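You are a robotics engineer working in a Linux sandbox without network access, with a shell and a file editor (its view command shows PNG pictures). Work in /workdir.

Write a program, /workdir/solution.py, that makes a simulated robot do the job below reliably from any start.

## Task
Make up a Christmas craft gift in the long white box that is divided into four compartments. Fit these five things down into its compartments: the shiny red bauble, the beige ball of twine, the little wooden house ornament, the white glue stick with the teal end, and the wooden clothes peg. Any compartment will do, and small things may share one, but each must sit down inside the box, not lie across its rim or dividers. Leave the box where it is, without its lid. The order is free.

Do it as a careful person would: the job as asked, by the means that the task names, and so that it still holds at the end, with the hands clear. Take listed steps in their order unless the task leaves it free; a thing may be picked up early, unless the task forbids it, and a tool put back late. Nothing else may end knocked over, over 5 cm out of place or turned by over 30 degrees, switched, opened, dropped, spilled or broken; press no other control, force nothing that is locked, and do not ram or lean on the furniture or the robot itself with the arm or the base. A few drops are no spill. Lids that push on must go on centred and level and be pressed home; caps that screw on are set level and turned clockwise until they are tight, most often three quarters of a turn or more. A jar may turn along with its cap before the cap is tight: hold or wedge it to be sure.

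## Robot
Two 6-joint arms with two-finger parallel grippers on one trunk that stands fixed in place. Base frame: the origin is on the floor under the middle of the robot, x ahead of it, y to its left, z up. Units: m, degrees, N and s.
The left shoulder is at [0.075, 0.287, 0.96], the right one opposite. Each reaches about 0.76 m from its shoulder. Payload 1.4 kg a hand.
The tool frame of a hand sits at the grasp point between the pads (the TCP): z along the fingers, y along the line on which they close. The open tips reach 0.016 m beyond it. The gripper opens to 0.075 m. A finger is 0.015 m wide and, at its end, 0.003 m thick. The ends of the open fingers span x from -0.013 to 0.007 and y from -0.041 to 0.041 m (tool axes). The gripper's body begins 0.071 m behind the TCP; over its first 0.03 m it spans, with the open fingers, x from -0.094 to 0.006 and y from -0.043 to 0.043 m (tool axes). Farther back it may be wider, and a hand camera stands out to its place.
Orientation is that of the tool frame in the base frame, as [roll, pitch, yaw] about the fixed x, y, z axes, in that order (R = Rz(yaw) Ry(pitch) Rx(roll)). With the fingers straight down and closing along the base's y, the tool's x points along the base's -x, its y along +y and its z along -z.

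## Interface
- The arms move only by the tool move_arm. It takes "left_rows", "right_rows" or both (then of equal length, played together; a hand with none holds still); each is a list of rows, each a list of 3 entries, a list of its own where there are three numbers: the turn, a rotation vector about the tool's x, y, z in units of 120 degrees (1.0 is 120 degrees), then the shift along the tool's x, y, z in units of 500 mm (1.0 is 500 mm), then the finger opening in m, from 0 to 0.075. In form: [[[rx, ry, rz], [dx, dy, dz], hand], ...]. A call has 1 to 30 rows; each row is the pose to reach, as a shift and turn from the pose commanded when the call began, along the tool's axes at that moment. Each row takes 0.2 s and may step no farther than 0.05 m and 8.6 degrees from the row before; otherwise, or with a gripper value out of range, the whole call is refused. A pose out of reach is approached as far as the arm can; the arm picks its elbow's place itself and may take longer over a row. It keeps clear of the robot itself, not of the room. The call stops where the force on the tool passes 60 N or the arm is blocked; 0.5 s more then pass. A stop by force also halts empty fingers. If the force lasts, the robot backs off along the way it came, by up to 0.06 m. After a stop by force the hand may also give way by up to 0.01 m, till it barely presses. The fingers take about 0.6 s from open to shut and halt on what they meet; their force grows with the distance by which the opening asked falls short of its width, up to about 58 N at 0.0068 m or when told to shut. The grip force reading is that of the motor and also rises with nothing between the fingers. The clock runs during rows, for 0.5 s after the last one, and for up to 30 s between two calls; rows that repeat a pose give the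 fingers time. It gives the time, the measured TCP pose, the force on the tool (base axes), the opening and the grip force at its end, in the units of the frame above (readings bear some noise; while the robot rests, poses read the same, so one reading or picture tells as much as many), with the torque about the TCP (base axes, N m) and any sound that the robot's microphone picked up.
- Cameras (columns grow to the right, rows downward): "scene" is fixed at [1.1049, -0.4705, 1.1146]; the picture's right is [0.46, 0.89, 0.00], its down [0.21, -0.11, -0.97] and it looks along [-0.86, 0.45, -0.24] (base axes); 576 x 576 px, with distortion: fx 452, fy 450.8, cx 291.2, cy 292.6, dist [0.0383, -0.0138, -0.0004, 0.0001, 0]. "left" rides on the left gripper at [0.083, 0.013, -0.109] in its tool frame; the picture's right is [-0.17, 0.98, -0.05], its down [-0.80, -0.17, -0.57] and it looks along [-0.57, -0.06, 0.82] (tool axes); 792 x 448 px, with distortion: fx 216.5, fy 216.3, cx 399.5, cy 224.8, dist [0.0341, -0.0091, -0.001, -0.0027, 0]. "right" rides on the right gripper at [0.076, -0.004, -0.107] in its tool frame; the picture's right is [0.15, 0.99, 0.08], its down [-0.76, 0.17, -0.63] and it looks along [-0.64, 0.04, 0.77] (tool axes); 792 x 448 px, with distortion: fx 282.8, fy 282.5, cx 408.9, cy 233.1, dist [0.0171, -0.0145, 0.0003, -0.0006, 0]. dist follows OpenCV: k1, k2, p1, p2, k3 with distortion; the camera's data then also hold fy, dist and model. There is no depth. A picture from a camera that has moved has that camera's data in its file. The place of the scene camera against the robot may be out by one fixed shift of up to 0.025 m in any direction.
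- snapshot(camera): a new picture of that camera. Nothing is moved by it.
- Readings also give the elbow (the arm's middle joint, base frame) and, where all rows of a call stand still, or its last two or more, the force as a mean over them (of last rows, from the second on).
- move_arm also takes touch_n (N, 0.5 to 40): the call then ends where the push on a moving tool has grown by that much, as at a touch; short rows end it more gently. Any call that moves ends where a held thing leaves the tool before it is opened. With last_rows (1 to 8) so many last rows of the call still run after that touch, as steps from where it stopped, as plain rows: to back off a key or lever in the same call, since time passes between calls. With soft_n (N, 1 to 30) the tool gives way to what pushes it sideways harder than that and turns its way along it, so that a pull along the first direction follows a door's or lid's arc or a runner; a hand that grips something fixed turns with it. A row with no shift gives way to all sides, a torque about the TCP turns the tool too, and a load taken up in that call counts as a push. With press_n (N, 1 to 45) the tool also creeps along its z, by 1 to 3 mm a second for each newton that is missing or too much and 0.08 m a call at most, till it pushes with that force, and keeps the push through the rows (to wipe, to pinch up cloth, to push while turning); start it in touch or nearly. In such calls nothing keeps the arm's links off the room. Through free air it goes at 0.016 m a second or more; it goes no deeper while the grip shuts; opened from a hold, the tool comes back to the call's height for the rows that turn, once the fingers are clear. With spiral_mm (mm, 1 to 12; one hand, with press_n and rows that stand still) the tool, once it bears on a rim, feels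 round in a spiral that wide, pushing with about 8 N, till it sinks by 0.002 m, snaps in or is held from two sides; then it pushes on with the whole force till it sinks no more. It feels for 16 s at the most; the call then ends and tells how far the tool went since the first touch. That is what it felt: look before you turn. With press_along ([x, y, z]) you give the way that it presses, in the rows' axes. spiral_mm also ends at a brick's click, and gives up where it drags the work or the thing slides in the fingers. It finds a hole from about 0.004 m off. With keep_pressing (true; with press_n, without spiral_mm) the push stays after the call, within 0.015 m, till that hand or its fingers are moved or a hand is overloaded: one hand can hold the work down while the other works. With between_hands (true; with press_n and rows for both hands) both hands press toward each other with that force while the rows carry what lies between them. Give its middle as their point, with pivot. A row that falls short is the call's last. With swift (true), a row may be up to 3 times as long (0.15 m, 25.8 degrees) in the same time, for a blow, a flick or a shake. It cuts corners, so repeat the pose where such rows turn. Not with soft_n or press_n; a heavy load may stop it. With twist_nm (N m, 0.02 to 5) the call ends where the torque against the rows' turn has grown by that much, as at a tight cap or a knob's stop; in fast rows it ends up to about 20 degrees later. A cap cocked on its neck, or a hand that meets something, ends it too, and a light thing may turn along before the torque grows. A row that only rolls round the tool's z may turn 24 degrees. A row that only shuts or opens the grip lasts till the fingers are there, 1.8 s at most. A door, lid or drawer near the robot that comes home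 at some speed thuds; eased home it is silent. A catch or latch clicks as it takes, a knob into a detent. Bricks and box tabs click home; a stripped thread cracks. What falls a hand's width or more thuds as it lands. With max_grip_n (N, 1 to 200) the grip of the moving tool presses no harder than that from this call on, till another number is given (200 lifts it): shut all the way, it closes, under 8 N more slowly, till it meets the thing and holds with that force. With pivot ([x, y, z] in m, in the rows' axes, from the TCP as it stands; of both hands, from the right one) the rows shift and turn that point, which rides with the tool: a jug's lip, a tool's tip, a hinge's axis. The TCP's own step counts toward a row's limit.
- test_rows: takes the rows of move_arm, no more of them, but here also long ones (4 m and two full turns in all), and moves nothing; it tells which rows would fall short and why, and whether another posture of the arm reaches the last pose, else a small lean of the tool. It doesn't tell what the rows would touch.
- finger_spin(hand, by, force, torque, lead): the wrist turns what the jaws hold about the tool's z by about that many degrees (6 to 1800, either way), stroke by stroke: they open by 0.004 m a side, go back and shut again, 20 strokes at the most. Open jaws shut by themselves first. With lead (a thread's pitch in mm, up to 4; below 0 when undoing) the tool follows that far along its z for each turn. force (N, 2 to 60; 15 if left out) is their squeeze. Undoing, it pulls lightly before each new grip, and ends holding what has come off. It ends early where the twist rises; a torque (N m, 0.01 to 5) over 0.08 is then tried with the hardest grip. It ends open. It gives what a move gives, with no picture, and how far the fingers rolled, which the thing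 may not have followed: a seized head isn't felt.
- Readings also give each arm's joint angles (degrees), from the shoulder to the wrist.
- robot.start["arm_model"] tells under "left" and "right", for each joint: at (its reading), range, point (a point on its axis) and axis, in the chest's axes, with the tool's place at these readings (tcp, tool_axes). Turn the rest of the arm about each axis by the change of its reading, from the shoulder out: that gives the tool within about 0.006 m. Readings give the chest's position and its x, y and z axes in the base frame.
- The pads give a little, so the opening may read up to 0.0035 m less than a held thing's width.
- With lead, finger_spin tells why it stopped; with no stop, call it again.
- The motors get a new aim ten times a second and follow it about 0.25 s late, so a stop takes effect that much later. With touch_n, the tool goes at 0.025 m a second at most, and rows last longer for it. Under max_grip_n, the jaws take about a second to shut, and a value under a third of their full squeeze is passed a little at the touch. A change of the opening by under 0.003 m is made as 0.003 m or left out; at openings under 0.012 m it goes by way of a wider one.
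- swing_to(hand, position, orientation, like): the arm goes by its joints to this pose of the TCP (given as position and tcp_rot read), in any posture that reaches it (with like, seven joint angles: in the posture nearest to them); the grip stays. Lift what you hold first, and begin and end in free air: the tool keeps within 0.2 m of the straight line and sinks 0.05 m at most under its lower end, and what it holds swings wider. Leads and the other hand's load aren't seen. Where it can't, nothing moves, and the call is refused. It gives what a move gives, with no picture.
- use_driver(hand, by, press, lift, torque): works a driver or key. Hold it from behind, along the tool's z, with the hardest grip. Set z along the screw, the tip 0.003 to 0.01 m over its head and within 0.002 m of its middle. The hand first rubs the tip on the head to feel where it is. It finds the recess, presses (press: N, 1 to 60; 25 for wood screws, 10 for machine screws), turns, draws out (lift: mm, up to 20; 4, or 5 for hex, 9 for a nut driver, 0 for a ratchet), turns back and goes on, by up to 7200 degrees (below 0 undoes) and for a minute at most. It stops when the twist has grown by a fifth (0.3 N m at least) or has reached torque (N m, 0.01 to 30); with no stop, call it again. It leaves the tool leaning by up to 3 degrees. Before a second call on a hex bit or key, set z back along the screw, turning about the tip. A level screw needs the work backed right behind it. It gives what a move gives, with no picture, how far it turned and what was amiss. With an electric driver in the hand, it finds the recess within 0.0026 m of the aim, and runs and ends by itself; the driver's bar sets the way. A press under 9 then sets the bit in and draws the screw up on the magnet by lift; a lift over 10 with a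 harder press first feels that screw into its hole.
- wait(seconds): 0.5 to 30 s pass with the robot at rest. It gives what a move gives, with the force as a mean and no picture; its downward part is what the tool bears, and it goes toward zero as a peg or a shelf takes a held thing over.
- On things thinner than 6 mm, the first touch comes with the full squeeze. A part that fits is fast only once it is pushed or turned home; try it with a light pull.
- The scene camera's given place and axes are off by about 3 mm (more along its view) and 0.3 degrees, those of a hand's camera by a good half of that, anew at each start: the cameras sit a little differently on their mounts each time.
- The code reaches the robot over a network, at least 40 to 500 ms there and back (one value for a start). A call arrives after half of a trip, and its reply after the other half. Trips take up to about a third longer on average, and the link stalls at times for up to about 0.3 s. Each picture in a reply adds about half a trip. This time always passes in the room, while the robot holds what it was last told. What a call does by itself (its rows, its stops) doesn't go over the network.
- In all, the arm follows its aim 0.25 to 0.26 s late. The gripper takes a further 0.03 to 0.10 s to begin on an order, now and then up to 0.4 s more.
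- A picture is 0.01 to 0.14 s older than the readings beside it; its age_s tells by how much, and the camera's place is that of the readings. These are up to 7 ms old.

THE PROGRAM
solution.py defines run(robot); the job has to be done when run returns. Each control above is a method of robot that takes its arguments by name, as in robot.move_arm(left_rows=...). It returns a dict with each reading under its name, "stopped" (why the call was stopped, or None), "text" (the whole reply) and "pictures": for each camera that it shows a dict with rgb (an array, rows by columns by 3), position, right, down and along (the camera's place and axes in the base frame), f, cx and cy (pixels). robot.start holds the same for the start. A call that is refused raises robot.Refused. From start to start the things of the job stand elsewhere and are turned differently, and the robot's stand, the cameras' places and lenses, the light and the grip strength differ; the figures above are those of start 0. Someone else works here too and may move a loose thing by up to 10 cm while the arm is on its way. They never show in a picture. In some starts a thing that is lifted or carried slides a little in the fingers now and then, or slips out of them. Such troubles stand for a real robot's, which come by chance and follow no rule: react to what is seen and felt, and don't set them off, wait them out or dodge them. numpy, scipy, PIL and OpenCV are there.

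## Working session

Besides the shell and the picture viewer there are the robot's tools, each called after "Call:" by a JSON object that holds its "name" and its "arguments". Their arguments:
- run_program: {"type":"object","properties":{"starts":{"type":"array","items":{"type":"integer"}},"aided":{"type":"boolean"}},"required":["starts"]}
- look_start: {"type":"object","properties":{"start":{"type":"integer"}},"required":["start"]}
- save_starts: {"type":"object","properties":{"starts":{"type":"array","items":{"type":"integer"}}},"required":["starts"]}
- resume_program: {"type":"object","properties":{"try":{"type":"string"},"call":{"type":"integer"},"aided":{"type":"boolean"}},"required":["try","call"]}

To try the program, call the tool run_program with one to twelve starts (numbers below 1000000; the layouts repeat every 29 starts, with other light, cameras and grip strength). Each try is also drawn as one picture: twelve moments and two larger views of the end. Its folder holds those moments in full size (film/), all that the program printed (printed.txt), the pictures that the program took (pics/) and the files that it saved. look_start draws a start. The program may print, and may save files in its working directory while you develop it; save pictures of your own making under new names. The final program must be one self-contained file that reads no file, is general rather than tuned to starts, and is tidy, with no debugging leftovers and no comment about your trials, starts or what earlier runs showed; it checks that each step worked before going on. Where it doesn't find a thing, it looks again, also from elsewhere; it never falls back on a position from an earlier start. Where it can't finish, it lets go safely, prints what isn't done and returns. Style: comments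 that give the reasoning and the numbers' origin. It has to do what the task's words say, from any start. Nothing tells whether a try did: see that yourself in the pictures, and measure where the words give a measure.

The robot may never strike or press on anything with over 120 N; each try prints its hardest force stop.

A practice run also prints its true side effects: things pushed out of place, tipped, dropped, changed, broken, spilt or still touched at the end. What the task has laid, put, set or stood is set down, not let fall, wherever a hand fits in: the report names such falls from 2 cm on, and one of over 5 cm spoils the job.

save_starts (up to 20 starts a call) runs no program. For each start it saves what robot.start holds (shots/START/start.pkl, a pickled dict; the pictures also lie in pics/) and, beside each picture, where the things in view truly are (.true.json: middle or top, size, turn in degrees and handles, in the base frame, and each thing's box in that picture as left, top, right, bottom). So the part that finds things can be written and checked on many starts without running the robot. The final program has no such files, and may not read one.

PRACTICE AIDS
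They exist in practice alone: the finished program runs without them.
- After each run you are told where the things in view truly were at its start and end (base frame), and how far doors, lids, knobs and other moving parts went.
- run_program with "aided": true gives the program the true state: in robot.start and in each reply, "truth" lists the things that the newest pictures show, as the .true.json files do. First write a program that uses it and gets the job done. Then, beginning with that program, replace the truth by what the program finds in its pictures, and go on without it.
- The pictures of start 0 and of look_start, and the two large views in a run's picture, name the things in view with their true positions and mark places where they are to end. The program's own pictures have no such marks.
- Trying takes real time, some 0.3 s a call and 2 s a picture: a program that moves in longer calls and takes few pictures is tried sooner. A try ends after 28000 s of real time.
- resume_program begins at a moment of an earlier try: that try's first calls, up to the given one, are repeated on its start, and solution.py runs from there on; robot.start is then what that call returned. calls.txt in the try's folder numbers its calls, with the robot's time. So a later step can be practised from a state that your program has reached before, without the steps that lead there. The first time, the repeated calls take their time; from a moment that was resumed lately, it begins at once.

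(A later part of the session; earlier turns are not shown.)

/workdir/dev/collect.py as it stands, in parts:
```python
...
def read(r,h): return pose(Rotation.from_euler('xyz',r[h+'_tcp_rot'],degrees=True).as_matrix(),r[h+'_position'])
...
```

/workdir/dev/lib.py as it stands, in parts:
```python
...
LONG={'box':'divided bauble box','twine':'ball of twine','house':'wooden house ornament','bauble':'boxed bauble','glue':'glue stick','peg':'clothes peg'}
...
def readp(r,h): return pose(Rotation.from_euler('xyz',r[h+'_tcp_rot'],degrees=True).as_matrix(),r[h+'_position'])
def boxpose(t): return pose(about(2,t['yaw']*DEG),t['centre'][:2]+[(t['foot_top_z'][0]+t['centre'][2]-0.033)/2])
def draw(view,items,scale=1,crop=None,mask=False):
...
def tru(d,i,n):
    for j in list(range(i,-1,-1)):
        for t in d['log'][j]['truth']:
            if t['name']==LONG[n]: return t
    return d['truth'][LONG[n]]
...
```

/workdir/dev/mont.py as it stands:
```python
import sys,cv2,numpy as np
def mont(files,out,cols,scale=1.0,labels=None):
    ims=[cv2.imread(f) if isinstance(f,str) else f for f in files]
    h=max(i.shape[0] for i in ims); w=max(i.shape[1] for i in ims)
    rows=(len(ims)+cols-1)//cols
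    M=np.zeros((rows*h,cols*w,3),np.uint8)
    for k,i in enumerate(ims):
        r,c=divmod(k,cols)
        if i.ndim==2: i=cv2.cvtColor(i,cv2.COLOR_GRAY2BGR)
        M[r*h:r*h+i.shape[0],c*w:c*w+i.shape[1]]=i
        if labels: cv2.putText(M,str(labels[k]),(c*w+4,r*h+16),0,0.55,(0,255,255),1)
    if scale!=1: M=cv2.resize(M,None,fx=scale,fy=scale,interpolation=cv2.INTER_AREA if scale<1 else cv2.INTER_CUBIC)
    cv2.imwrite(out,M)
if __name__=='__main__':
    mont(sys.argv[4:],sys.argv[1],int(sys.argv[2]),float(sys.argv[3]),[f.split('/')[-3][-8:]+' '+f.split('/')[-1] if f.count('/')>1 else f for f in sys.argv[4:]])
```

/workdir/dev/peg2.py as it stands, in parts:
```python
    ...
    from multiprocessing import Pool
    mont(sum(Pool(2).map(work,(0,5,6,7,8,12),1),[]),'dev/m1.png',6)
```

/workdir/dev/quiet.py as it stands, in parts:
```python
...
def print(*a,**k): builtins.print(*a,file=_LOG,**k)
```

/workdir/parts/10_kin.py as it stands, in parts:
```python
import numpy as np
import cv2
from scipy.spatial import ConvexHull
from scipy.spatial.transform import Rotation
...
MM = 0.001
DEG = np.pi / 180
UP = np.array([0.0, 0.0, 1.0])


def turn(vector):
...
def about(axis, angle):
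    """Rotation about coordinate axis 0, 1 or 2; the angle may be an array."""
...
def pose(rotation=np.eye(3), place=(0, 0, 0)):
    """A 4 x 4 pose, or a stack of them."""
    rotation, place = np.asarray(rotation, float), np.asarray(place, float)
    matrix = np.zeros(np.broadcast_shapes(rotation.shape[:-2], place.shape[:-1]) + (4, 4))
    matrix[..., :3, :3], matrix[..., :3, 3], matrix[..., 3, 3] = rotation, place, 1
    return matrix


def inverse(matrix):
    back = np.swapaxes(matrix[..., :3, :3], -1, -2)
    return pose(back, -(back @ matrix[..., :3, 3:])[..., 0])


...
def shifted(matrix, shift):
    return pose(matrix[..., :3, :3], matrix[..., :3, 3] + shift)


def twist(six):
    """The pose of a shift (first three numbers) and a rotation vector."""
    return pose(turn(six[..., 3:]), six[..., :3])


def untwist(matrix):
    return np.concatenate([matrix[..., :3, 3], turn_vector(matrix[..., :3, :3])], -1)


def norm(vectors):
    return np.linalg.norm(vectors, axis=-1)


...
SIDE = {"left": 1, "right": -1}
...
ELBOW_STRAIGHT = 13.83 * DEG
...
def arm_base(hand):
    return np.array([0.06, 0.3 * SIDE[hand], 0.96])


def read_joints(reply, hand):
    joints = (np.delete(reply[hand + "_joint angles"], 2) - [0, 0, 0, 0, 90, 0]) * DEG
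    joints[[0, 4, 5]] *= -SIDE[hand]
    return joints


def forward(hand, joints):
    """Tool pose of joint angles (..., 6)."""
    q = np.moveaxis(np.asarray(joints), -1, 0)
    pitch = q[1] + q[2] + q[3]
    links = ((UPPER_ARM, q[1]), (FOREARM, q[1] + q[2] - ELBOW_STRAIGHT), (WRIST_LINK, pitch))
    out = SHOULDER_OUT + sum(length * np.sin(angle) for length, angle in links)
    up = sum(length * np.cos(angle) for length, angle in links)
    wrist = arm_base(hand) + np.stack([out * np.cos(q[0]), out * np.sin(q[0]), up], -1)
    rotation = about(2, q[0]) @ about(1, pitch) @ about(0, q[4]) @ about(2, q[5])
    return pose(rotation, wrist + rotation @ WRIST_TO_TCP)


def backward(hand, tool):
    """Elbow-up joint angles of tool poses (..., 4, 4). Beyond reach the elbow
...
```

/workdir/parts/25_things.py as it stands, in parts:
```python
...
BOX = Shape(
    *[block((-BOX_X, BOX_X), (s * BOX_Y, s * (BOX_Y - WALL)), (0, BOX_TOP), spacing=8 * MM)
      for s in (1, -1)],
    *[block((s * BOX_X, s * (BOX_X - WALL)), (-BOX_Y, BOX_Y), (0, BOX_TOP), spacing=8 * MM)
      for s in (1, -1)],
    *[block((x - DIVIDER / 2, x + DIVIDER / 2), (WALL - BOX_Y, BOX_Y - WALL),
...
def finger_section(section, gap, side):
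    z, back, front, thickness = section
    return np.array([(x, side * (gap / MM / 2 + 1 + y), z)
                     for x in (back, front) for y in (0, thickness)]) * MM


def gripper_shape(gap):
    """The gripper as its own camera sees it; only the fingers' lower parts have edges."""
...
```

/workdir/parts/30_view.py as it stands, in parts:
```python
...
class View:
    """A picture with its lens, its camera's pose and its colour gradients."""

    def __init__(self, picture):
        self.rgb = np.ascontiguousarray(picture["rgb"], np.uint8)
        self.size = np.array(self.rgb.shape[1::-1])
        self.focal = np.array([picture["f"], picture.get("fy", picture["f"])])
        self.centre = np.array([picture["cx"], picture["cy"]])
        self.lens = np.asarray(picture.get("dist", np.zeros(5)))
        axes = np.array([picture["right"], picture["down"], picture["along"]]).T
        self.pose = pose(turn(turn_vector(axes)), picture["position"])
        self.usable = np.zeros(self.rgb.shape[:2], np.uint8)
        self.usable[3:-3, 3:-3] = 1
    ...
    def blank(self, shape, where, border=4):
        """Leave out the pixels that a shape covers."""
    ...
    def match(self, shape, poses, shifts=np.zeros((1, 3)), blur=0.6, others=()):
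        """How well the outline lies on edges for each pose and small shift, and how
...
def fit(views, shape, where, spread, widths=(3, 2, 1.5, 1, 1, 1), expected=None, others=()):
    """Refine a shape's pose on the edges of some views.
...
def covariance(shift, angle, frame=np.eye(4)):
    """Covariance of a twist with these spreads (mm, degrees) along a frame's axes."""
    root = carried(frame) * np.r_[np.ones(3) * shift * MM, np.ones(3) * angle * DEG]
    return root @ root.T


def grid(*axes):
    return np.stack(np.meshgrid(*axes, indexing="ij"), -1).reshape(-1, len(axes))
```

```bash
cd /workdir && python - <<'E'
p='parts/10_kin.py';s=open(p).read()
a=s.index('def read_joints');b=s.index('def forward')
s=s[:a]+'''def read_pose(reply, hand):
    angles = np.array(reply[hand + "_tcp_rot"]) * DEG
    return pose(Rotation.from_euler("xyz", angles).as_matrix(), reply[hand + "_position"])


'''+s[b:]
open(p,'w').write(s)
E
cat > parts/50_calib.py <<'E'


# --------------------------------------------------------------- calibration

class Calibration:
    """Where the hands, their cameras and the box truly are.

    The hands lie centimetres and degrees from where they are read, but for steady
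    reasons: the joints' zeros, the links' sag, the arm's seat and the camera's mount.
    A Kalman filter learns these from every picture of the box and of the fingers.
    """

    PART = {"left": slice(0, 19), "right": slice(19, 38), "box": slice(38, 42)}
    # Spreads as fitted to pictures of the box from many postures.
    ARM_SPREAD = np.r_[np.array([0.3, 0.4, 0.3, 2.2, 1.5, 2.5, 0.8]) * DEG,  # zeros and sag
                       np.repeat([6 * MM, 0.75 * DEG, 2.5 * MM, 0.25 * DEG], 3)]  # seat, mount
    UNEXPLAINED = 0.6, 0.08  # mm and degrees that differ from picture to picture
    SURPRISE = 22  # chi-square of six numbers that chance passes once in a thousand

    def __init__(self, start):
        self.mount = {hand: inverse(read_pose(start, hand)) @ View(start["pictures"][hand]).pose
                      for hand in SIDE}
        # The box (x, y, z, heading) is somewhere ahead, on a top of a desk's height.
        self.state = np.r_[np.zeros(38), 0.55, 0, 0.76, 0]
        self.spread = np.diag(np.r_[self.ARM_SPREAD, self.ARM_SPREAD, 0.3, 0.3, 0.015, 3] ** 2)

    def box(self, state=None):
        values = (self.state if state is None else state)[..., self.PART["box"]]
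        return pose(about(2, values[..., 3]), values[..., :3])

    def errors(self, hand, joints, state=None):
        """The joints' errors at these readings, and those of the seat and the mount."""
        values = (self.state if state is None else state)[..., self.PART[hand]]
        levers = np.sin(np.cumsum(joints[..., 1:4], -1) - [0, ELBOW_STRAIGHT, 0])
        # Each link's weight bends the joints before it; the links get lighter outward.
        load = levers * [1, 0.6, 0.15] @ (np.tri(3, 6, 1) * (np.arange(6) > 0))
        return (values[..., :6] + values[..., 6:7] * load,
                pose(place=arm_base(hand)) @ twist(values[..., 7:13]) @ pose(place=-arm_base(hand)),
                twist(values[..., 13:]))

    def tool(self, hand, joints, state=None):
        """The true tool pose at joint readings."""
        bend, seat, _ = self.errors(hand, joints, state)
        return seat @ forward(hand, joints + bend)

    def joints(self, hand, tool):
        """The joint readings at which the tool truly has this pose."""
        true = backward(hand, inverse(self.errors(hand, np.zeros(6))[1]) @ tool)
        return true - self.errors(hand, true - self.errors(hand, true)[0])[0]

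    def eye(self, hand, state=None):
        """The camera's pose in the tool's frame."""
        return self.mount[hand] @ self.errors(hand, np.zeros(6), state)[2]

    def camera(self, view, state=None):
        return self.tool(view.hand, view.joints, state) @ self.eye(view.hand, state)

    def box_from(self, view):
        """The box's pose in a view's camera frame, as a function of the state."""
        return lambda state: inverse(self.camera(view, state)) @ self.box(state)

    def loosen_box(self, shift, angle):
        """Allow for the box having slid by about so many mm and degrees."""
        index = np.arange(42)[self.PART["box"]]
        self.spread[index, index] += np.array([shift * MM, shift * MM, 0, angle * DEG]) ** 2

    def linearised(self, predict, state):
        """A predicted pose, the rates of its twist by the state, and its own scatter."""
        poses = predict(state + 1e-6 * np.eye(len(state) + 1, len(state), -1))
        rates = untwist(inverse(poses[0]) @ poses[1:]).T / 1e-6
        return poses[0], rates, covariance(*self.UNEXPLAINED, inverse(poses[0]))

    def doubt(self, predict):
        _, rates, scatter = self.linearised(predict, self.state)
        return rates @ self.spread @ rates.T + scatter

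    def learn(self, predict, seen, known):
        """Take in a pose seen with the information `known`, unless it is unbelievable."""
        state = self.state
        for _ in range(4):
            expected, rates, scatter = self.linearised(predict, state)
            miss = untwist(inverse(expected) @ seen) + rates @ (state - self.state)
            doubt = rates @ self.spread @ rates.T + scatter + 2 * np.linalg.inv(known + np.eye(6))
            gain = np.linalg.solve(doubt, rates @ self.spread).T
            state = self.state + gain @ miss
        if miss @ np.linalg.solve(doubt, miss) > self.SURPRISE:
            return False
        # A little forgetting lets the pictures from nearby postures count most.
        drift = np.r_[self.ARM_SPREAD, self.ARM_SPREAD, np.zeros(4)] * np.any(abs(rates) > 1e-6, 0)
        self.state = state
        self.spread = self.spread - gain @ doubt @ gain.T + np.diag(0.02 * drift) ** 2
        return True

    def sight_fingers(self, view):
        """Learn the camera's mount from the outline of the fingers."""
        view.pose = self.eye(view.hand)
        fingers = gripper_shape(view.gap)
        shifts = grid(*[np.arange(-9, 9.1, 0.75) * MM] * 3)
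        where = pose(place=shifts[view.match(fingers, pose()[None], shifts, 1.2)[0].argmax()])
        where, known = fit([view], fingers, where, covariance(3, 0.25, view.pose),
                           (2, 1.5, 1, 1), pose())
        return self.learn(lambda state: inverse(self.eye(view.hand, state)),
                          inverse(view.pose) @ where, known)

    def sight_box(self, view, others=()):
        """Learn from the box's outline about where it is expected. True if it is there,
        False if it is not, None if too little of it is in sight to tell."""
        view.pose, box = self.camera(view), self.box()
        if view.match(BOX, box[None], others=others)[1] < 0.2:
            return None
        doubt = 2 * self.doubt(self.box_from(view)) + covariance(np.array([1, 1, 0]), 0.2)
        best = fit_box(view, box[None], doubt, box, others)
        if best.clarity < BOX_CLEAR:
            poses = box @ twist(RANDOM.multivariate_normal(np.zeros(6), doubt / 2, 300))
            shifts = grid(*[np.arange(-3, 4) * 5 * MM] * 2, [0])
            starts = likeliest(view, poses, shifts, 4)
            best = max(best, fit_box(view, starts, doubt, box, others), key=lambda f: f.score)
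        if best.clarity < BOX_FAINT or not self.learn(self.box_from(view), best.seen, best.known):
            return False
        view.pose = self.camera(view)
        return True

    def find_box(self, views, others=()):
        """Search views for the box anywhere in reach; the fullest sight of it counts."""
        fits = []
        for view in views:
            view.pose = self.camera(view)
            height = self.box()[2, 3]
            middles = grid(np.arange(0.38, 0.76, 0.09), np.arange(-0.27, 0.28, 0.09),
                           height + np.array([-15, 0, 15]) * MM)
            headings = pose(about(2, np.arange(0, 180, 5) * DEG))
            poses = np.concatenate([shifted(headings, middle) for middle in middles])
            starts = likeliest(view, poses, grid(*[np.arange(-7, 8) * 6 * MM] * 2, [0]), 10)
            fits.append((fit_box(view, starts, covariance(20, 4), None, others), view))
            if fits[-1][0].score > BOX_CLEAR:
                break
        best, view = max(fits, key=lambda pair: pair[0].score)
        if best.clarity < BOX_FAINT or best.score < BOX_FAINT / 2:
            return False
        # The box looks the same turned by half a turn: keep the nearer heading.
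        flipped = (view.pose @ best.seen)[:3, 0] @ self.box()[:3, 0] < 0
        self.loosen_box(100, 45)
        return self.learn(lambda state: self.box_from(view)(state) @ pose(about(2, np.pi * flipped)),
                          best.seen, best.known)
E
python - <<'E'
p='/workdir/parts/40_find.py';s=open(p).read()
s+='''

# The outline of the true box scores 0.45 to 0.6 of what is in sight, false ones under 0.35.
BOX_CLEAR, BOX_FAINT = 0.45, 0.36
BoxFit = namedtuple("BoxFit", "score clarity seen known")


def likeliest(view, poses, shifts, count):
    """Those few of the poses, each at its best shift, at which the box fits roughly."""
    scores = view.match(BOX, poses, shifts, 3)[0] if len(poses) <= 300 else np.vstack(
        [view.match(BOX, poses[k:k + 100], shifts, 3)[0] for k in range(0, len(poses), 100)])
    best = np.argsort(-scores.max(1))[:count]
    return shifted(poses[best], shifts[scores[best].argmax(1)])


def fit_box(view, starts, spread, expected, others):
    """The best fit of the box from some starting poses; `seen` is in the camera's frame."""
    fits = []
    for start in starts:
        where, known = fit([view], BOX, start, spread, (6, 4, 4, 3, 3, 2, 2, 1.5, 1, 1, 1),
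                           expected, others)
        score, share = np.ravel(view.match(BOX, where[None], others=others))
        fits.append(BoxFit(score, score / (share + 0.01), inverse(view.pose) @ where, known))
    return max(fits, key=lambda found: found.score)
'''
s=s.replace('''    scores = view.match(BOX, poses, shifts, 3)[0] if len(poses) <= 300 else np.vstack(
        [view.match(BOX, poses[k:k + 100], shifts, 3)[0] for k in range(0, len(poses), 100)])
''','''    scores = np.vstack([view.match(BOX, poses[k:k + 50], shifts, 3)[0]
                        for k in range(0, len(poses), 50)])
''')
open(p,'w').write(s)
p='/workdir/parts/10_kin.py';s=open(p).read()
s=s.replace('import numpy as np\nimport cv2\n','from collections import namedtuple\n\nimport cv2\nimport numpy as np\n').replace('UP = np.array([0.0, 0.0, 1.0])\n','UP = np.array([0.0, 0.0, 1.0])\nRANDOM = np.random.default_rng(0)\n')
open(p,'w').write(s)
p='/workdir/parts/30_view.py';s=open(p).read()
s=s.replace('''    """A picture with its lens, its camera's pose and its colour gradients."""

    def __init__(self, picture):
''','''    """A picture from a hand, with its lens, its camera's pose and its colour gradients."""

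    def __init__(self, picture, hand=None, joints=None, gap=None):
        self.hand, self.joints, self.gap = hand, joints, gap
''')
open(p,'w').write(s)
E
cat > dev/t_cal.py <<'E'
from lib import *
def work(s):
    d=load(s);B=boxpose(d['truth'][LONG['box']]);cal=Calibration(d['start']);o=''
    for h in SIDE:
        t0=time.time()
        L=[l for l in d['log'] if l['h']==h];V=[View(l['pic'],h,backward(h,readp(l['move'],h)),l['move'][h+'_finger_gap']) for l in L]
        o+=f'{s} {h[0]} eye'
        for v in V[:3]: ok=cal.sight_fingers(v);o+=f" {'' if ok else 'NO'}"+','.join(f'{x:.1f}' for x in (cal.eye(h)-cal.mount[h])[:3,3]/MM)
        for v in V: v.pose=cal.eye(h);v.blank(gripper_shape(v.gap),pose())
        ok=cal.find_box([V[2],V[1],V[0]]);o+=f' box {ok} {time.time()-t0:.0f}s '
        for v in [V[2],V[1],V[0]]+V[3:]:
            a=inverse(cal.box())@cal.tool(h,v.joints);r=cal.sight_box(v);b=inverse(cal.box())@cal.tool(h,v.joints)
            o+={None:' -',False:' X',True:f' {norm((a-b)[:3,3])/MM:.1f}'}[r]
        o+=f' e {(cal.box()-B)[:3,3]/MM} {time.time()-t0:.0f}s\n'
    print(o,end='',flush=True)
if __name__=='__main__':
    from multiprocessing import Pool
    Pool(2).map(work,range(14),1)
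E
python dev/t_cal.py
```

```text
1 l eye 3.0,1.3,-2.8 3.1,1.3,-3.0 3.1,1.3,-3.1 box True 8s  0.1 12.1 3.2 1.7 0.8 - - 0.9 0.3 0.3 0.7 e [11.41  4.51 -1.08] 9s
1 r eye -0.2,1.1,-0.5 -0.2,1.2,-0.7 -0.2,1.2,-0.8 box True 7s  0.1 2.6 1.2 0.6 0.6 - - - - 0.2 0.1 0.7 0.1 e [  6.69 -11.81   1.72] 8s
0 l eye 0.7,1.6,-2.6 0.7,1.6,-2.9 0.7,1.6,-3.0 box True 8s  0.0 8.3 2.3 1.9 0.7 1.2 0.3 0.7 0.2 0.7 1.1 e [-8.56  3.14  2.43] 9s
0 r eye 1.5,1.0,-0.0 1.4,1.0,-0.2 1.3,1.0,-0.2 box True 7s  0.0 7.6 2.7 - - - - 1.1 1.0 1.0 0.2 0.2 0.8 e [-5.57  0.68  5.37] 8s
2 l eye -0.8,0.0,-2.5 -0.9,0.0,-2.6 -0.9,-0.0,-2.7 box True 15s  9.1 0.4 2.5 1.1 0.7 1.0 0.6 1.1 0.2 0.4 0.6 e [-4.32 -5.24  2.45] 16s
2 r eye 0.5,0.5,-1.6 0.5,0.6,-1.8 0.5,0.6,-1.8 box True 8s  0.1 6.1 2.0 1.6 1.0 - - 0.5 0.4 0.4 0.3 0.5 0.1 e [-0.62  1.34  3.52] 8s
3 l eye -0.6,-1.2,-1.0 -0.7,-1.3,-1.1 -0.7,-1.3,-1.1 box True 8s  0.1 X 10.6 2.0 - - - 1.1 0.1 0.6 0.1 e [-8.54  1.04  1.47] 9s
3 r eye 2.4,1.6,-1.6 2.5,1.7,-1.8 2.5,1.7,-1.9 box True 21s  9.6 0.4 1.8 - - - - 0.8 0.8 2.0 0.2 1.1 0.2 e [-0.51 -3.98  3.25] 22s
4 l eye -1.3,-0.2,-1.3 -1.3,-0.2,-1.5 -1.4,-0.3,-1.6 box True 8s  0.0 1.7 2.0 1.5 0.4 - 1.0 0.3 0.6 0.4 e [6.01 4.41 4.37] 8s
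4 r eye 0.6,-0.2,-0.3 0.6,-0.2,-0.4 0.6,-0.2,-0.4 box True 7s  0.1 7.1 1.9 1.2 0.9 - - 0.5 0.6 0.3 0.2 0.3 0.8 e [-6.34 -0.25  5.24] 8s
5 l eye 1.0,0.5,-3.9 1.2,0.5,-4.4 1.2,0.5,-4.6 box True 15s  5.6 0.3 X 0.6 0.4 X X 5.4 0.3 X 2.5 e [-23.39  -1.78   3.14] 16s
5 r eye 1.4,0.2,-0.4 1.4,0.2,-0.6 1.4,0.2,-0.6 box True 22s  5.3 0.1 1.9 0.6 1.1 - - 0.5 0.6 1.0 0.3 0.3 0.4 e [ 7.72 -0.51  3.04] 23s
6 l eye -1.5,-0.3,-2.2 -1.6,-0.3,-2.4 -1.7,-0.3,-2.5 box True 23s  0.3 5.0 3.6 1.0 0.3 0.9 0.3 2.0 0.2 0.9 0.1 e [14.53 10.68 -0.05] 24s
6 r eye 1.0,0.3,-0.7 1.0,0.3,-0.8 1.0,0.3,-0.8 box True 21s  0.3 9.4 2.2 0.6 0.6 1.0 0.4 0.4 0.3 1.0 0.5 0.4 0.5 e [ 6.43 -5.05  1.66] 22s
8 l eye -0.6,-0.6,-1.2 -0.7,-0.6,-1.2 -0.7,-0.6,-1.2 box True 8s  0.1 6.3 1.5 1.5 0.7 - - 0.2 0.1 0.6 0.7 e [-18.03  -2.28   3.75] 8s
8 r eye 1.2,0.7,-0.7 1.2,0.7,-0.9 1.1,0.7,-1.0 box True 14s  9.5 0.5 2.3 1.3 - 0.8 - 1.0 0.9 0.5 0.2 0.5 0.2 e [-3.05 -1.16  4.63] 14s
7 l eye -2.7,2.8,-1.5 -2.9,2.8,-1.7 -3.0,2.8,-1.8 box True 22s  5.6 0.5 - 0.7 - - - 4.7 1.4 1.0 - e [-10.76  -5.15   3.04] 22s
7 r eye 0.3,-1.3,-0.3 0.3,-1.3,-0.4 0.2,-1.3,-0.4 box True 20s  0.5 10.2 2.4 1.0 0.4 1.4 0.9 1.3 0.6 0.8 0.4 0.6 0.2 e [-11.31   4.61   4.92] 21s
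9 l eye -1.9,2.3,-0.6 -2.1,2.2,-0.4 -2.1,2.2,-0.4 box True 7s  0.2 4.7 2.0 - - 1.3 0.9 1.1 0.1 0.9 0.1 e [-6.59  2.67  4.54] 8s
9 r eye 0.6,1.7,-0.7 0.6,1.8,-0.8 0.5,1.8,-0.8 box True 7s  0.0 2.6 2.2 0.5 0.5 1.0 0.4 0.8 0.4 0.4 0.1 0.2 0.4 e [-4.22  2.32  4.32] 8s
10 l eye -0.9,1.7,-2.5 -1.0,1.7,-2.6 -1.1,1.7,-2.7 box True 8s  0.0 5.4 2.2 - - - - 2.2 0.5 0.2 0.2 e [5.6  0.62 2.87] 8s
10 r eye -1.9,0.7,-0.6 -2.0,0.7,-0.6 -2.0,0.7,-0.7 box True 7s  0.0 5.7 1.6 1.0 0.6 - - - - 0.9 0.2 0.4 0.3 e [4.36 0.69 2.9 ] 8s
12 l eye 0.6,1.3,-2.0 0.6,1.4,-2.2 0.6,1.4,-2.3 box True 21s  3.0 0.2 2.4 0.5 1.4 - 1.7 0.3 0.5 0.3 e [-6.04 -0.14  2.51] 21s
12 r eye 3.4,-0.4,-1.2 3.5,-0.4,-1.3 3.5,-0.4,-1.4 box True 7s  0.1 4.6 1.6 0.9 0.9 - - 0.3 0.5 0.6 0.2 0.2 0.5 e [ 2.6  -2.21  3.94] 8s
11 l eye 0.0,0.0,-2.8 0.0,0.0,-2.9 -0.0,0.0,-3.0 box True 21s  0.0 4.9 3.3 0.8 0.9 0.9 0.3 2.2 0.2 0.6 0.5 e [1.22 1.75 6.83] 21s
11 r eye 2.5,0.7,-1.7 2.5,0.7,-1.9 2.4,0.7,-1.9 box True 19s  9.6 0.9 3.2 2.7 0.7 1.3 X 0.3 0.7 2.4 1.1 X 0.8 e [-11.16  -2.05   6.61] 21s
13 l eye -0.0,2.4,-3.2 -0.1,2.5,-3.5 -0.1,2.5,-3.5 box True 19s  13.5 0.6 2.8 - - 1.0 2.9 1.5 0.4 0.9 0.4 e [-6.56  1.11  2.82] 20s
13 r eye 3.2,0.8,-3.4 3.1,0.8,-3.7 3.1,0.8,-3.9 box True 7s  0.1 6.8 1.7 1.6 - 0.6 1.2 0.9 0.4 0.8 0.1 0.7 0.3 e [  2.07 -10.3    3.88] 8s
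```

```bash
cd /workdir && sed -i 's|side \* (gap / MM / 2 + 1 + y)|side * (gap / MM / 2 + 0.5 + y)|' parts/25_things.py && cat > dev/t_cal.py <<'E'
from lib import *
import lib
def work(s):
    d=load(s);B=boxpose(d['truth'][LONG['box']]);cal=Calibration(d['start']);o='';ims=[]
    last=[]
    def fb(*a): last.append(F(*a));return last[-1]
    lib.fit_box=fb
    for h in SIDE:
        t0=time.time()
        L=[l for l in d['log'] if l['h']==h];V=[View(l['pic'],h,backward(h,readp(l['move'],h)),l['move'][h+'_finger_gap']) for l in L]
        o+=f'{s} {h[0]}'
        for v in V[:2]: ok=cal.sight_fingers(v)
        for v in V: v.pose=cal.eye(h);v.blank(gripper_shape(v.gap),pose())
        ok=cal.find_box([V[2],V[1],V[0]]);o+=f' box {ok} {time.time()-t0:.0f}s '
        for v in [V[2],V[1],V[0]]+V[3:]:
            a=inverse(cal.box())@cal.tool(h,v.joints);r=cal.sight_box(v);b=inverse(cal.box())@cal.tool(h,v.joints)
            o+={None:' -',False:f' X({last[-1].clarity:.2f},{last[-1].score:.2f})',True:f' {norm((a-b)[:3,3])/MM:.1f}'}[r]
            if r is False: ims.append(draw(v,[(BOX,v.pose@last[-1].seen,(0,0,255)),(BOX,cal.box(),(0,255,0))],mask=True))
        o+='\n'
    if 'X' in o: print(o,end='',flush=True)
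    return ims,cal.state[:38].reshape(2,19)
F=fit_box
if __name__=='__main__':
    from multiprocessing import Pool
    R=Pool(2).map(work,range(14),1);mont(sum([r[0] for r in R],[])[:6],'dev/m1.png',2)
    S=np.vstack([r[1] for r in R])/np.r_[[DEG]*7,np.repeat([MM,DEG,MM,DEG],3)];print(S.mean(0),S.std(0),sep='\n')
E
python dev/t_cal.py
```

```text
3 l box True 7s  0.1 X(0.53,0.50) 10.8 1.5 - - - 1.1 0.1 1.2 0.1
3 r box True 20s  9.5 0.3 1.9 - - - - 0.8 0.8 2.1 0.3 1.1 0.3
5 l box True 14s  5.4 0.3 X(0.51,0.41) 0.7 0.4 X(0.57,0.37) X(0.60,0.33) X(0.53,0.36) X(0.53,0.37) X(0.52,0.47) X(0.49,0.40)
5 r box True 20s  5.1 0.1 2.3 0.8 1.3 - - 0.5 0.6 1.4 0.3 0.4 0.5
11 l box True 20s  0.0 4.6 3.4 0.5 0.7 1.0 0.4 1.9 0.2 0.3 0.6
11 r box True 19s  9.5 0.8 3.2 2.5 0.6 1.9 X(0.34,0.10) 0.3 0.8 X(0.41,0.11) X(0.42,0.13) X(0.50,0.40) 0.4
[ 0.   -0.01  0.04  0.73  0.09 -0.14  0.58  0.01 -0.02 -0.15  0.04 -1.14  0.01  0.87 -0.02  0.01 -0.17  0.02  0.02]
[0.02 0.14 0.14 2.01 1.25 2.39 0.13 0.12 0.1  1.84 0.2  0.27 0.09 1.07 1.39 1.39 0.1  0.14 0.12]
```

View /workdir/dev/m1.png

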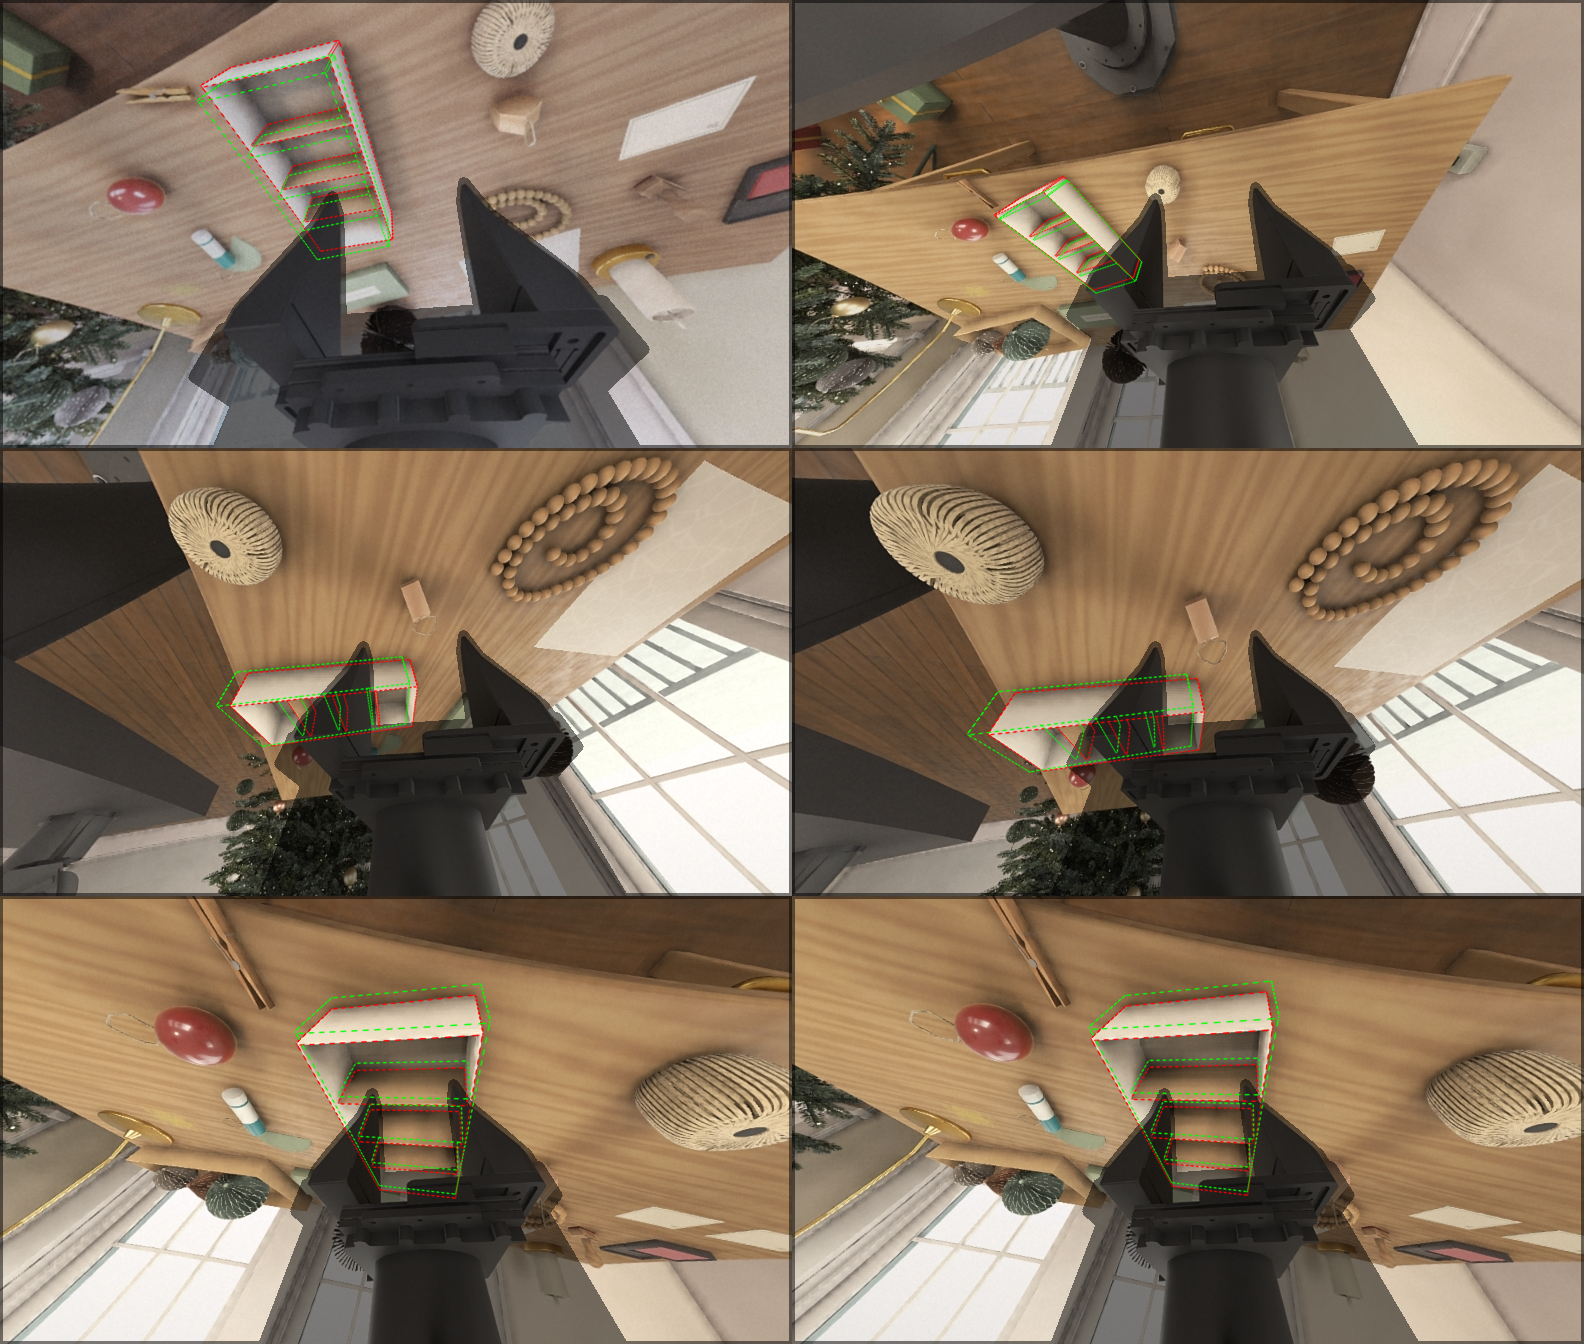

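```bash
cd /workdir && python - <<'E'
p='parts/50_calib.py';s=open(p).read()
s=s.replace('''        if best.clarity < BOX_FAINT or not self.learn(self.box_from(view), best.seen, best.known):
            return False
        view.pose = self.camera(view)
        return True
''','''        sighting = self.box_from(view), best.seen, best.known
        learnt = best.clarity > BOX_FAINT and self.learn(*sighting)
        if not learnt and best.clarity > BOX_CLEAR and best.score > 0.2:
            # So clear a sight is right: either the box has slid or the filter is too sure.
            self.loosen_box(8, 3)
            self.loosen_arm(view.hand, 0.4)
            learnt = self.learn(*sighting)
        self.loosen_arm(view.hand, 0.03)  # lets the pictures from nearby postures count most
        view.pose = self.camera(view)
        return learnt
''')
s=s.replace('''        # A little forgetting lets the pictures from nearby postures count most.
        drift = np.r_[self.ARM_SPREAD, self.ARM_SPREAD, np.zeros(4)] * np.any(abs(rates) > 1e-6, 0)
        self.state = state
        self.spread = self.spread - gain @ doubt @ gain.T + np.diag(0.02 * drift) ** 2
''','''        self.state, self.spread = state, self.spread - gain @ doubt @ gain.T
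''')
s=s.replace('''    def linearised(''','''    def loosen_arm(self, hand, share):
        """Give the arm's errors, but for the camera's mount, back a share of their spread."""
        index = np.arange(42)[self.PART[hand]][:13]
        self.spread[index, index] += (share * self.ARM_SPREAD[:13]) ** 2

    def linearised(''')
s=s.replace('''        return self.learn(lambda state: self.box_from(view)(state) @ pose(about(2, np.pi * flipped)),
                          best.seen, best.known)
''','''        half_turn = pose(about(2, np.pi * flipped))
        if not self.learn(lambda state: self.box_from(view)(state) @ half_turn,
                          best.seen, best.known):
            return False
        return any([self.sight_box(other, others) for other in views if other is not view])
''')
s=s.replace("return (values[..., :6] + values[..., 6:7] * load,","return (values[..., :6] + (self.USUAL_SAG + values[..., 6:7]) * load,")
s=s.replace("    UNEXPLAINED =","    USUAL_SAG = 0.6 * DEG\n    UNEXPLAINED =").replace("2.5, 0.8]) * DEG","2.5, 0.3]) * DEG")
s=s.replace("[6 * MM, 0.75 * DEG,","[5 * MM, 0.4 * DEG,")
s=s.replace("        self.spread = np.diag(np.r_","        self.state[[11, 30]] = -1.2 * DEG\n        self.spread = np.diag(np.r_")
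open(p,'w').write(s)
E
sed -i 's/for v in \[V\[2\],V\[1\],V\[0\]\]+V\[3:\]:/for v in V[3:]:/; s/    if .X. in o: print/    print/' dev/t_cal.py; python dev/t_cal.py
```

```text
0 l box True 8s  2.3 0.7 1.4 0.5 0.8 0.1 0.5 1.5
0 r box True 7s  - - - - 0.5 0.7 0.8 0.2 0.4 1.0
1 l box True 8s  1.2 0.9 - - 0.5 0.4 0.5 1.0
1 r box True 7s  0.6 0.6 - - - - 0.9 0.2 0.6 0.3
2 l box True 14s  1.1 0.7 1.0 0.7 0.7 0.2 0.7 0.7
2 r box True 7s  1.6 1.0 - - 0.9 0.3 0.2 0.3 0.4 0.1
3 l box True 8s  0.5 - - - 1.1 0.2 0.7 0.6
3 r box True 20s  - - - - 0.6 0.8 1.9 0.2 0.9 0.5
4 l box True 7s  0.9 0.2 - 1.3 0.4 0.4 0.4
4 r box True 7s  1.1 0.6 - - 0.7 0.6 0.5 0.3 0.6 1.1
5 l box True 14s  4.0 0.4 12.3 3.3 10.3 0.5 8.0 25.1
5 r box True 20s  0.9 1.0 - - 0.5 0.6 0.9 0.3 0.4 0.5
6 l box True 20s  0.9 0.4 1.0 0.3 1.3 0.2 0.7 0.3
6 r box True 19s  0.5 0.6 1.2 0.4 0.3 0.5 1.0 0.5 0.6 0.6
8 l box True 7s  1.8 0.7 - - 0.3 0.1 0.5 1.0
8 r box True 13s  1.2 - 0.7 - 0.8 0.8 1.0 0.4 0.5 0.4
7 l box True 20s  0.8 - - - 4.0 1.4 1.1 -
7 r box True 19s  0.5 0.3 0.9 1.0 2.0 0.5 0.6 0.3 0.5 0.3
9 l box True 7s  - - 1.5 0.9 1.6 0.1 1.0 0.2
9 r box True 7s  0.7 0.3 1.1 0.4 1.1 0.3 0.4 0.1 0.5 0.7
10 l box True 7s  - - - - 1.1 0.5 0.4 0.2
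10 r box True 7s  0.7 0.6 - - - - 0.5 0.2 0.4 0.3
12 l box True 19s  0.6 1.2 - 1.6 0.2 0.2 0.5
12 r box True 7s  0.7 0.8 - - 0.2 0.5 0.6 0.2 0.5 0.8
11 l box True 20s  0.6 0.6 0.8 0.3 1.9 0.2 0.3 0.8
11 r box True 19s  3.2 0.7 1.9 X(0.34,0.10) 0.3 0.9 X(0.41,0.11) X(0.42,0.13) 8.3 4.3
13 l box True 19s  - - 1.0 2.6 1.2 0.4 1.0 0.6
13 r box True 7s  1.3 0.5 0.6 1.0 0.8 0.5 0.8 0.1 1.1 0.4
[-0.    0.03  0.04  0.68  0.05 -0.17  0.03  0.02 -0.02  0.05  0.02 -1.21 -0.    0.89 -0.01  0.06 -0.16  0.    0.02]
[0.01 0.14 0.13 1.88 1.25 2.4  0.15 0.14 0.12 1.46 0.19 0.21 0.02 1.04 1.39 1.38 0.11 0.14 0.12]
```

```bash
cd /workdir && cat > dev/t5.py <<'E'
from lib import *
R=pickle.load(open('dev/boxfit.pkl','rb'))
for s,h in ((5,'left'),(11,'right')):
    d=load(s);B=boxpose(d['truth'][LONG['box']])
    print({k:v for k,v in d['start']['pictures'][h].items() if k!='rgb'})
    for i,l in enumerate(d['log']):
        if l['h']!=h: continue
        r=R[s][i];T=readp(l['move'],h);Tt=B@inverse(r[2])@T;q=backward(h,T)
        print(l['tag'][-9:],f'{r[0]:.2f}/{r[1]:.2f}',tru(d,i,'box')['centre'],l['pic'].get('age_s'),(q/DEG).round(),(backward(h,Tt)-q)/DEG,untwist(inverse(T)@View(l['pic']).pose)[:3]/MM)
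E
python dev/t5.py
```

```text
{'position': array([0.19, 0.04, 1.12]), 'right': array([ 0.13,  0.99, -0.06]), 'down': array([ 0.71, -0.05,  0.7 ]), 'along': array([ 0.69, -0.14, -0.71]), 'f': 194.0, 'cx': 404.1, 'cy': 224.6, 'fy': 193.8, 'dist': array([ 0.02,  0.  , -0.  ,  0.  ,  0.  ]), 'model': 'radial', 'age_s': 0.026}
survey 0.40/0.77 [0.476, -0.086, 0.793] 0.026 [-10.  11.  84.  84.   0.  -0.] [ 0.88  4.52 -5.24  6.19 -0.39  0.24] [  85.86    3.98 -111.21]
survey 0.54/1.00 [0.476, -0.086, 0.793] 0.032 [-9. 36. 51. 81.  0.  6.] [ 0.65  5.52 -8.45  9.22 -0.24 -0.19] [  86.05    3.93 -111.09]
survey 0.43/0.91 [0.476, -0.086, 0.793] 0.036 [-31.  36.  53.  82.   0. -31.] [ 1.31  4.96 -7.03  8.11 -0.95  0.68] [  86.22    4.33 -110.89]
 twine hi 0.19/0.31 [0.476, -0.086, 0.793] 0.045 [-31.  13. 102.  55.  -1.  62.] [ 1.28  3.88 -4.08  6.25 -1.12  0.69] [  85.85    4.15 -111.28]
 twine lo 0.11/0.19 [0.476, -0.086, 0.793] 0.052 [-30.  16. 114.  35.  -2.  64.] [ 1.49  2.41 -1.63  4.33 -0.3  -0.13] [  85.82    4.12 -111.09]
nament hi 0.29/0.50 [0.476, -0.086, 0.793] 0.048 [-24.  54.  36.  71.  -1.  49.] [  1.41   9.15 -15.66  14.22   0.3    0.75] [  86.01    4.06 -110.96]
nament lo 0.29/0.49 [0.476, -0.086, 0.793] 0.044 [-23.  64.  29.  70.  -1.  50.] [  1.38   7.26 -12.18  12.63   0.17   0.26] [  85.77    3.91 -111.31]
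box 0.33/0.62 [0.476, -0.086, 0.793] 0.052 [-47.  45.  70.  46.   1. -56.] [ 1.84  4.15 -5.48  8.41 -0.64  1.92] [  85.82    4.19 -111.07]
box 0.34/0.64 [0.476, -0.086, 0.793] 0.043 [-47.  44.  71.  46.   2. -55.] [ 1.79  4.16 -5.5   8.44 -0.69  1.85] [  85.8     3.92 -111.3 ]
box 0.46/0.87 [0.476, -0.086, 0.793] 0.038 [-49.  59.  41.  60.  -1.  33.] [ 1.7   4.55 -6.6   9.53 -0.27  1.1 ] [  85.97    4.04 -111.33]
again 0.39/0.76 [0.476, -0.086, 0.793] 0.04 [-11.  11.  83.  84.  -0.  -0.] [ 0.67  4.88 -5.49  6.14 -0.43  0.45] [  86.07    4.08 -111.2 ]
{'position': array([ 0.17, -0.48,  1.12]), 'right': array([-0.07,  1.  ,  0.04]), 'down': array([0.83, 0.04, 0.56]), 'along': array([ 0.55,  0.07, -0.83]), 'f': 262.5, 'cx': 402.8, 'cy': 219.3, 'fy': 261.4, 'dist': array([ 0.03, -0.01,  0.  , -0.  ,  0.  ]), 'model': 'radial', 'age_s': 0.015}
survey 0.11/0.28 [0.608, -0.039, 0.786] 0.041 [10. 10. 84. 85. -0.  0.] [ 1.81  7.65 -6.89  2.63  0.74 -0.21] [  79.29   -3.67 -112.84]
survey 0.38/0.70 [0.608, -0.039, 0.786] 0.033 [ 9. 36. 52. 85. -0. -5.] [ 1.05  0.79 -0.89  2.29  0.53 -1.3 ] [  78.99   -3.37 -113.18]
survey 0.33/0.65 [0.608, -0.039, 0.786] 0.021 [31. 36. 53. 86. -0. 31.] [-0.69  2.14 -3.14  3.66 -0.22 -3.7 ] [  79.32   -3.67 -113.35]
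bauble hi 0.36/0.71 [0.608, -0.039, 0.786] 0.02 [ 0. 17. 99. 55. -1. 48.] [ 1.45  1.1  -0.88  1.91  0.38 -0.99] [  79.26   -4.44 -112.49]
bauble lo 0.28/0.73 [0.608, -0.039, 0.786] 0.024 [ -0.  20. 110.  35.  -1.  48.] [10.82 -4.06  6.38 -0.1   2.34  7.66] [  79.21   -3.46 -113.32]
 stick hi 0.16/0.38 [0.608, -0.039, 0.786] 0.033 [  7.  44.  56.  69.   1. -61.] [-0.37  0.94 -0.72  1.93 -0.36 -2.33] [  79.19   -3.83 -113.08]
 stick lo 0.06/0.22 [0.608, -0.039, 0.786] 0.026 [  7.  45.  70.  49.   1. -61.] [-0.21  1.15 -1.2   2.17 -0.16 -2.27] [  79.45   -3.83 -112.94]
es peg hi 0.38/0.78 [0.608, -0.039, 0.786] 0.029 [22. 19. 96. 56. -1. 72.] [ 0.99  1.91 -1.6   1.81  1.1  -1.24] [  79.22   -3.79 -113.12]
es peg lo 0.38/0.73 [0.608, -0.039, 0.786] 0.032 [ 22.  22. 108.  34.  -1.  72.] [ 0.84  1.98 -2.04  2.21  0.88 -1.78] [  79.47   -3.56 -113.21]
box 0.11/0.26 [0.608, -0.039, 0.786] 0.044 [ 40.  67.  31.  60.   2. -83.] [ -0.76   7.03 -12.49   8.79   0.29  -3.36] [  79.04   -3.52 -113.32]
box 0.13/0.30 [0.608, -0.039, 0.786] 0.045 [ 40.  68.  28.  62.   2. -84.] [ -0.88   7.97 -14.2    9.75   0.21  -3.22] [  79.85   -4.53 -114.41]
box 0.39/0.76 [0.608, -0.039, 0.786] 0.021 [29. 67. 29. 52.  0. -4.] [-0.27  1.8  -1.8   3.24  0.6  -2.73] [  79.71   -3.44 -112.9 ]
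again 0.11/0.22 [0.608, -0.039, 0.786] 0.037 [11. 11. 83. 85.  0.  0.] [ 0.22  2.22 -1.37  1.24 -0.06 -2.98] [  79.16   -3.51 -113.13]
```

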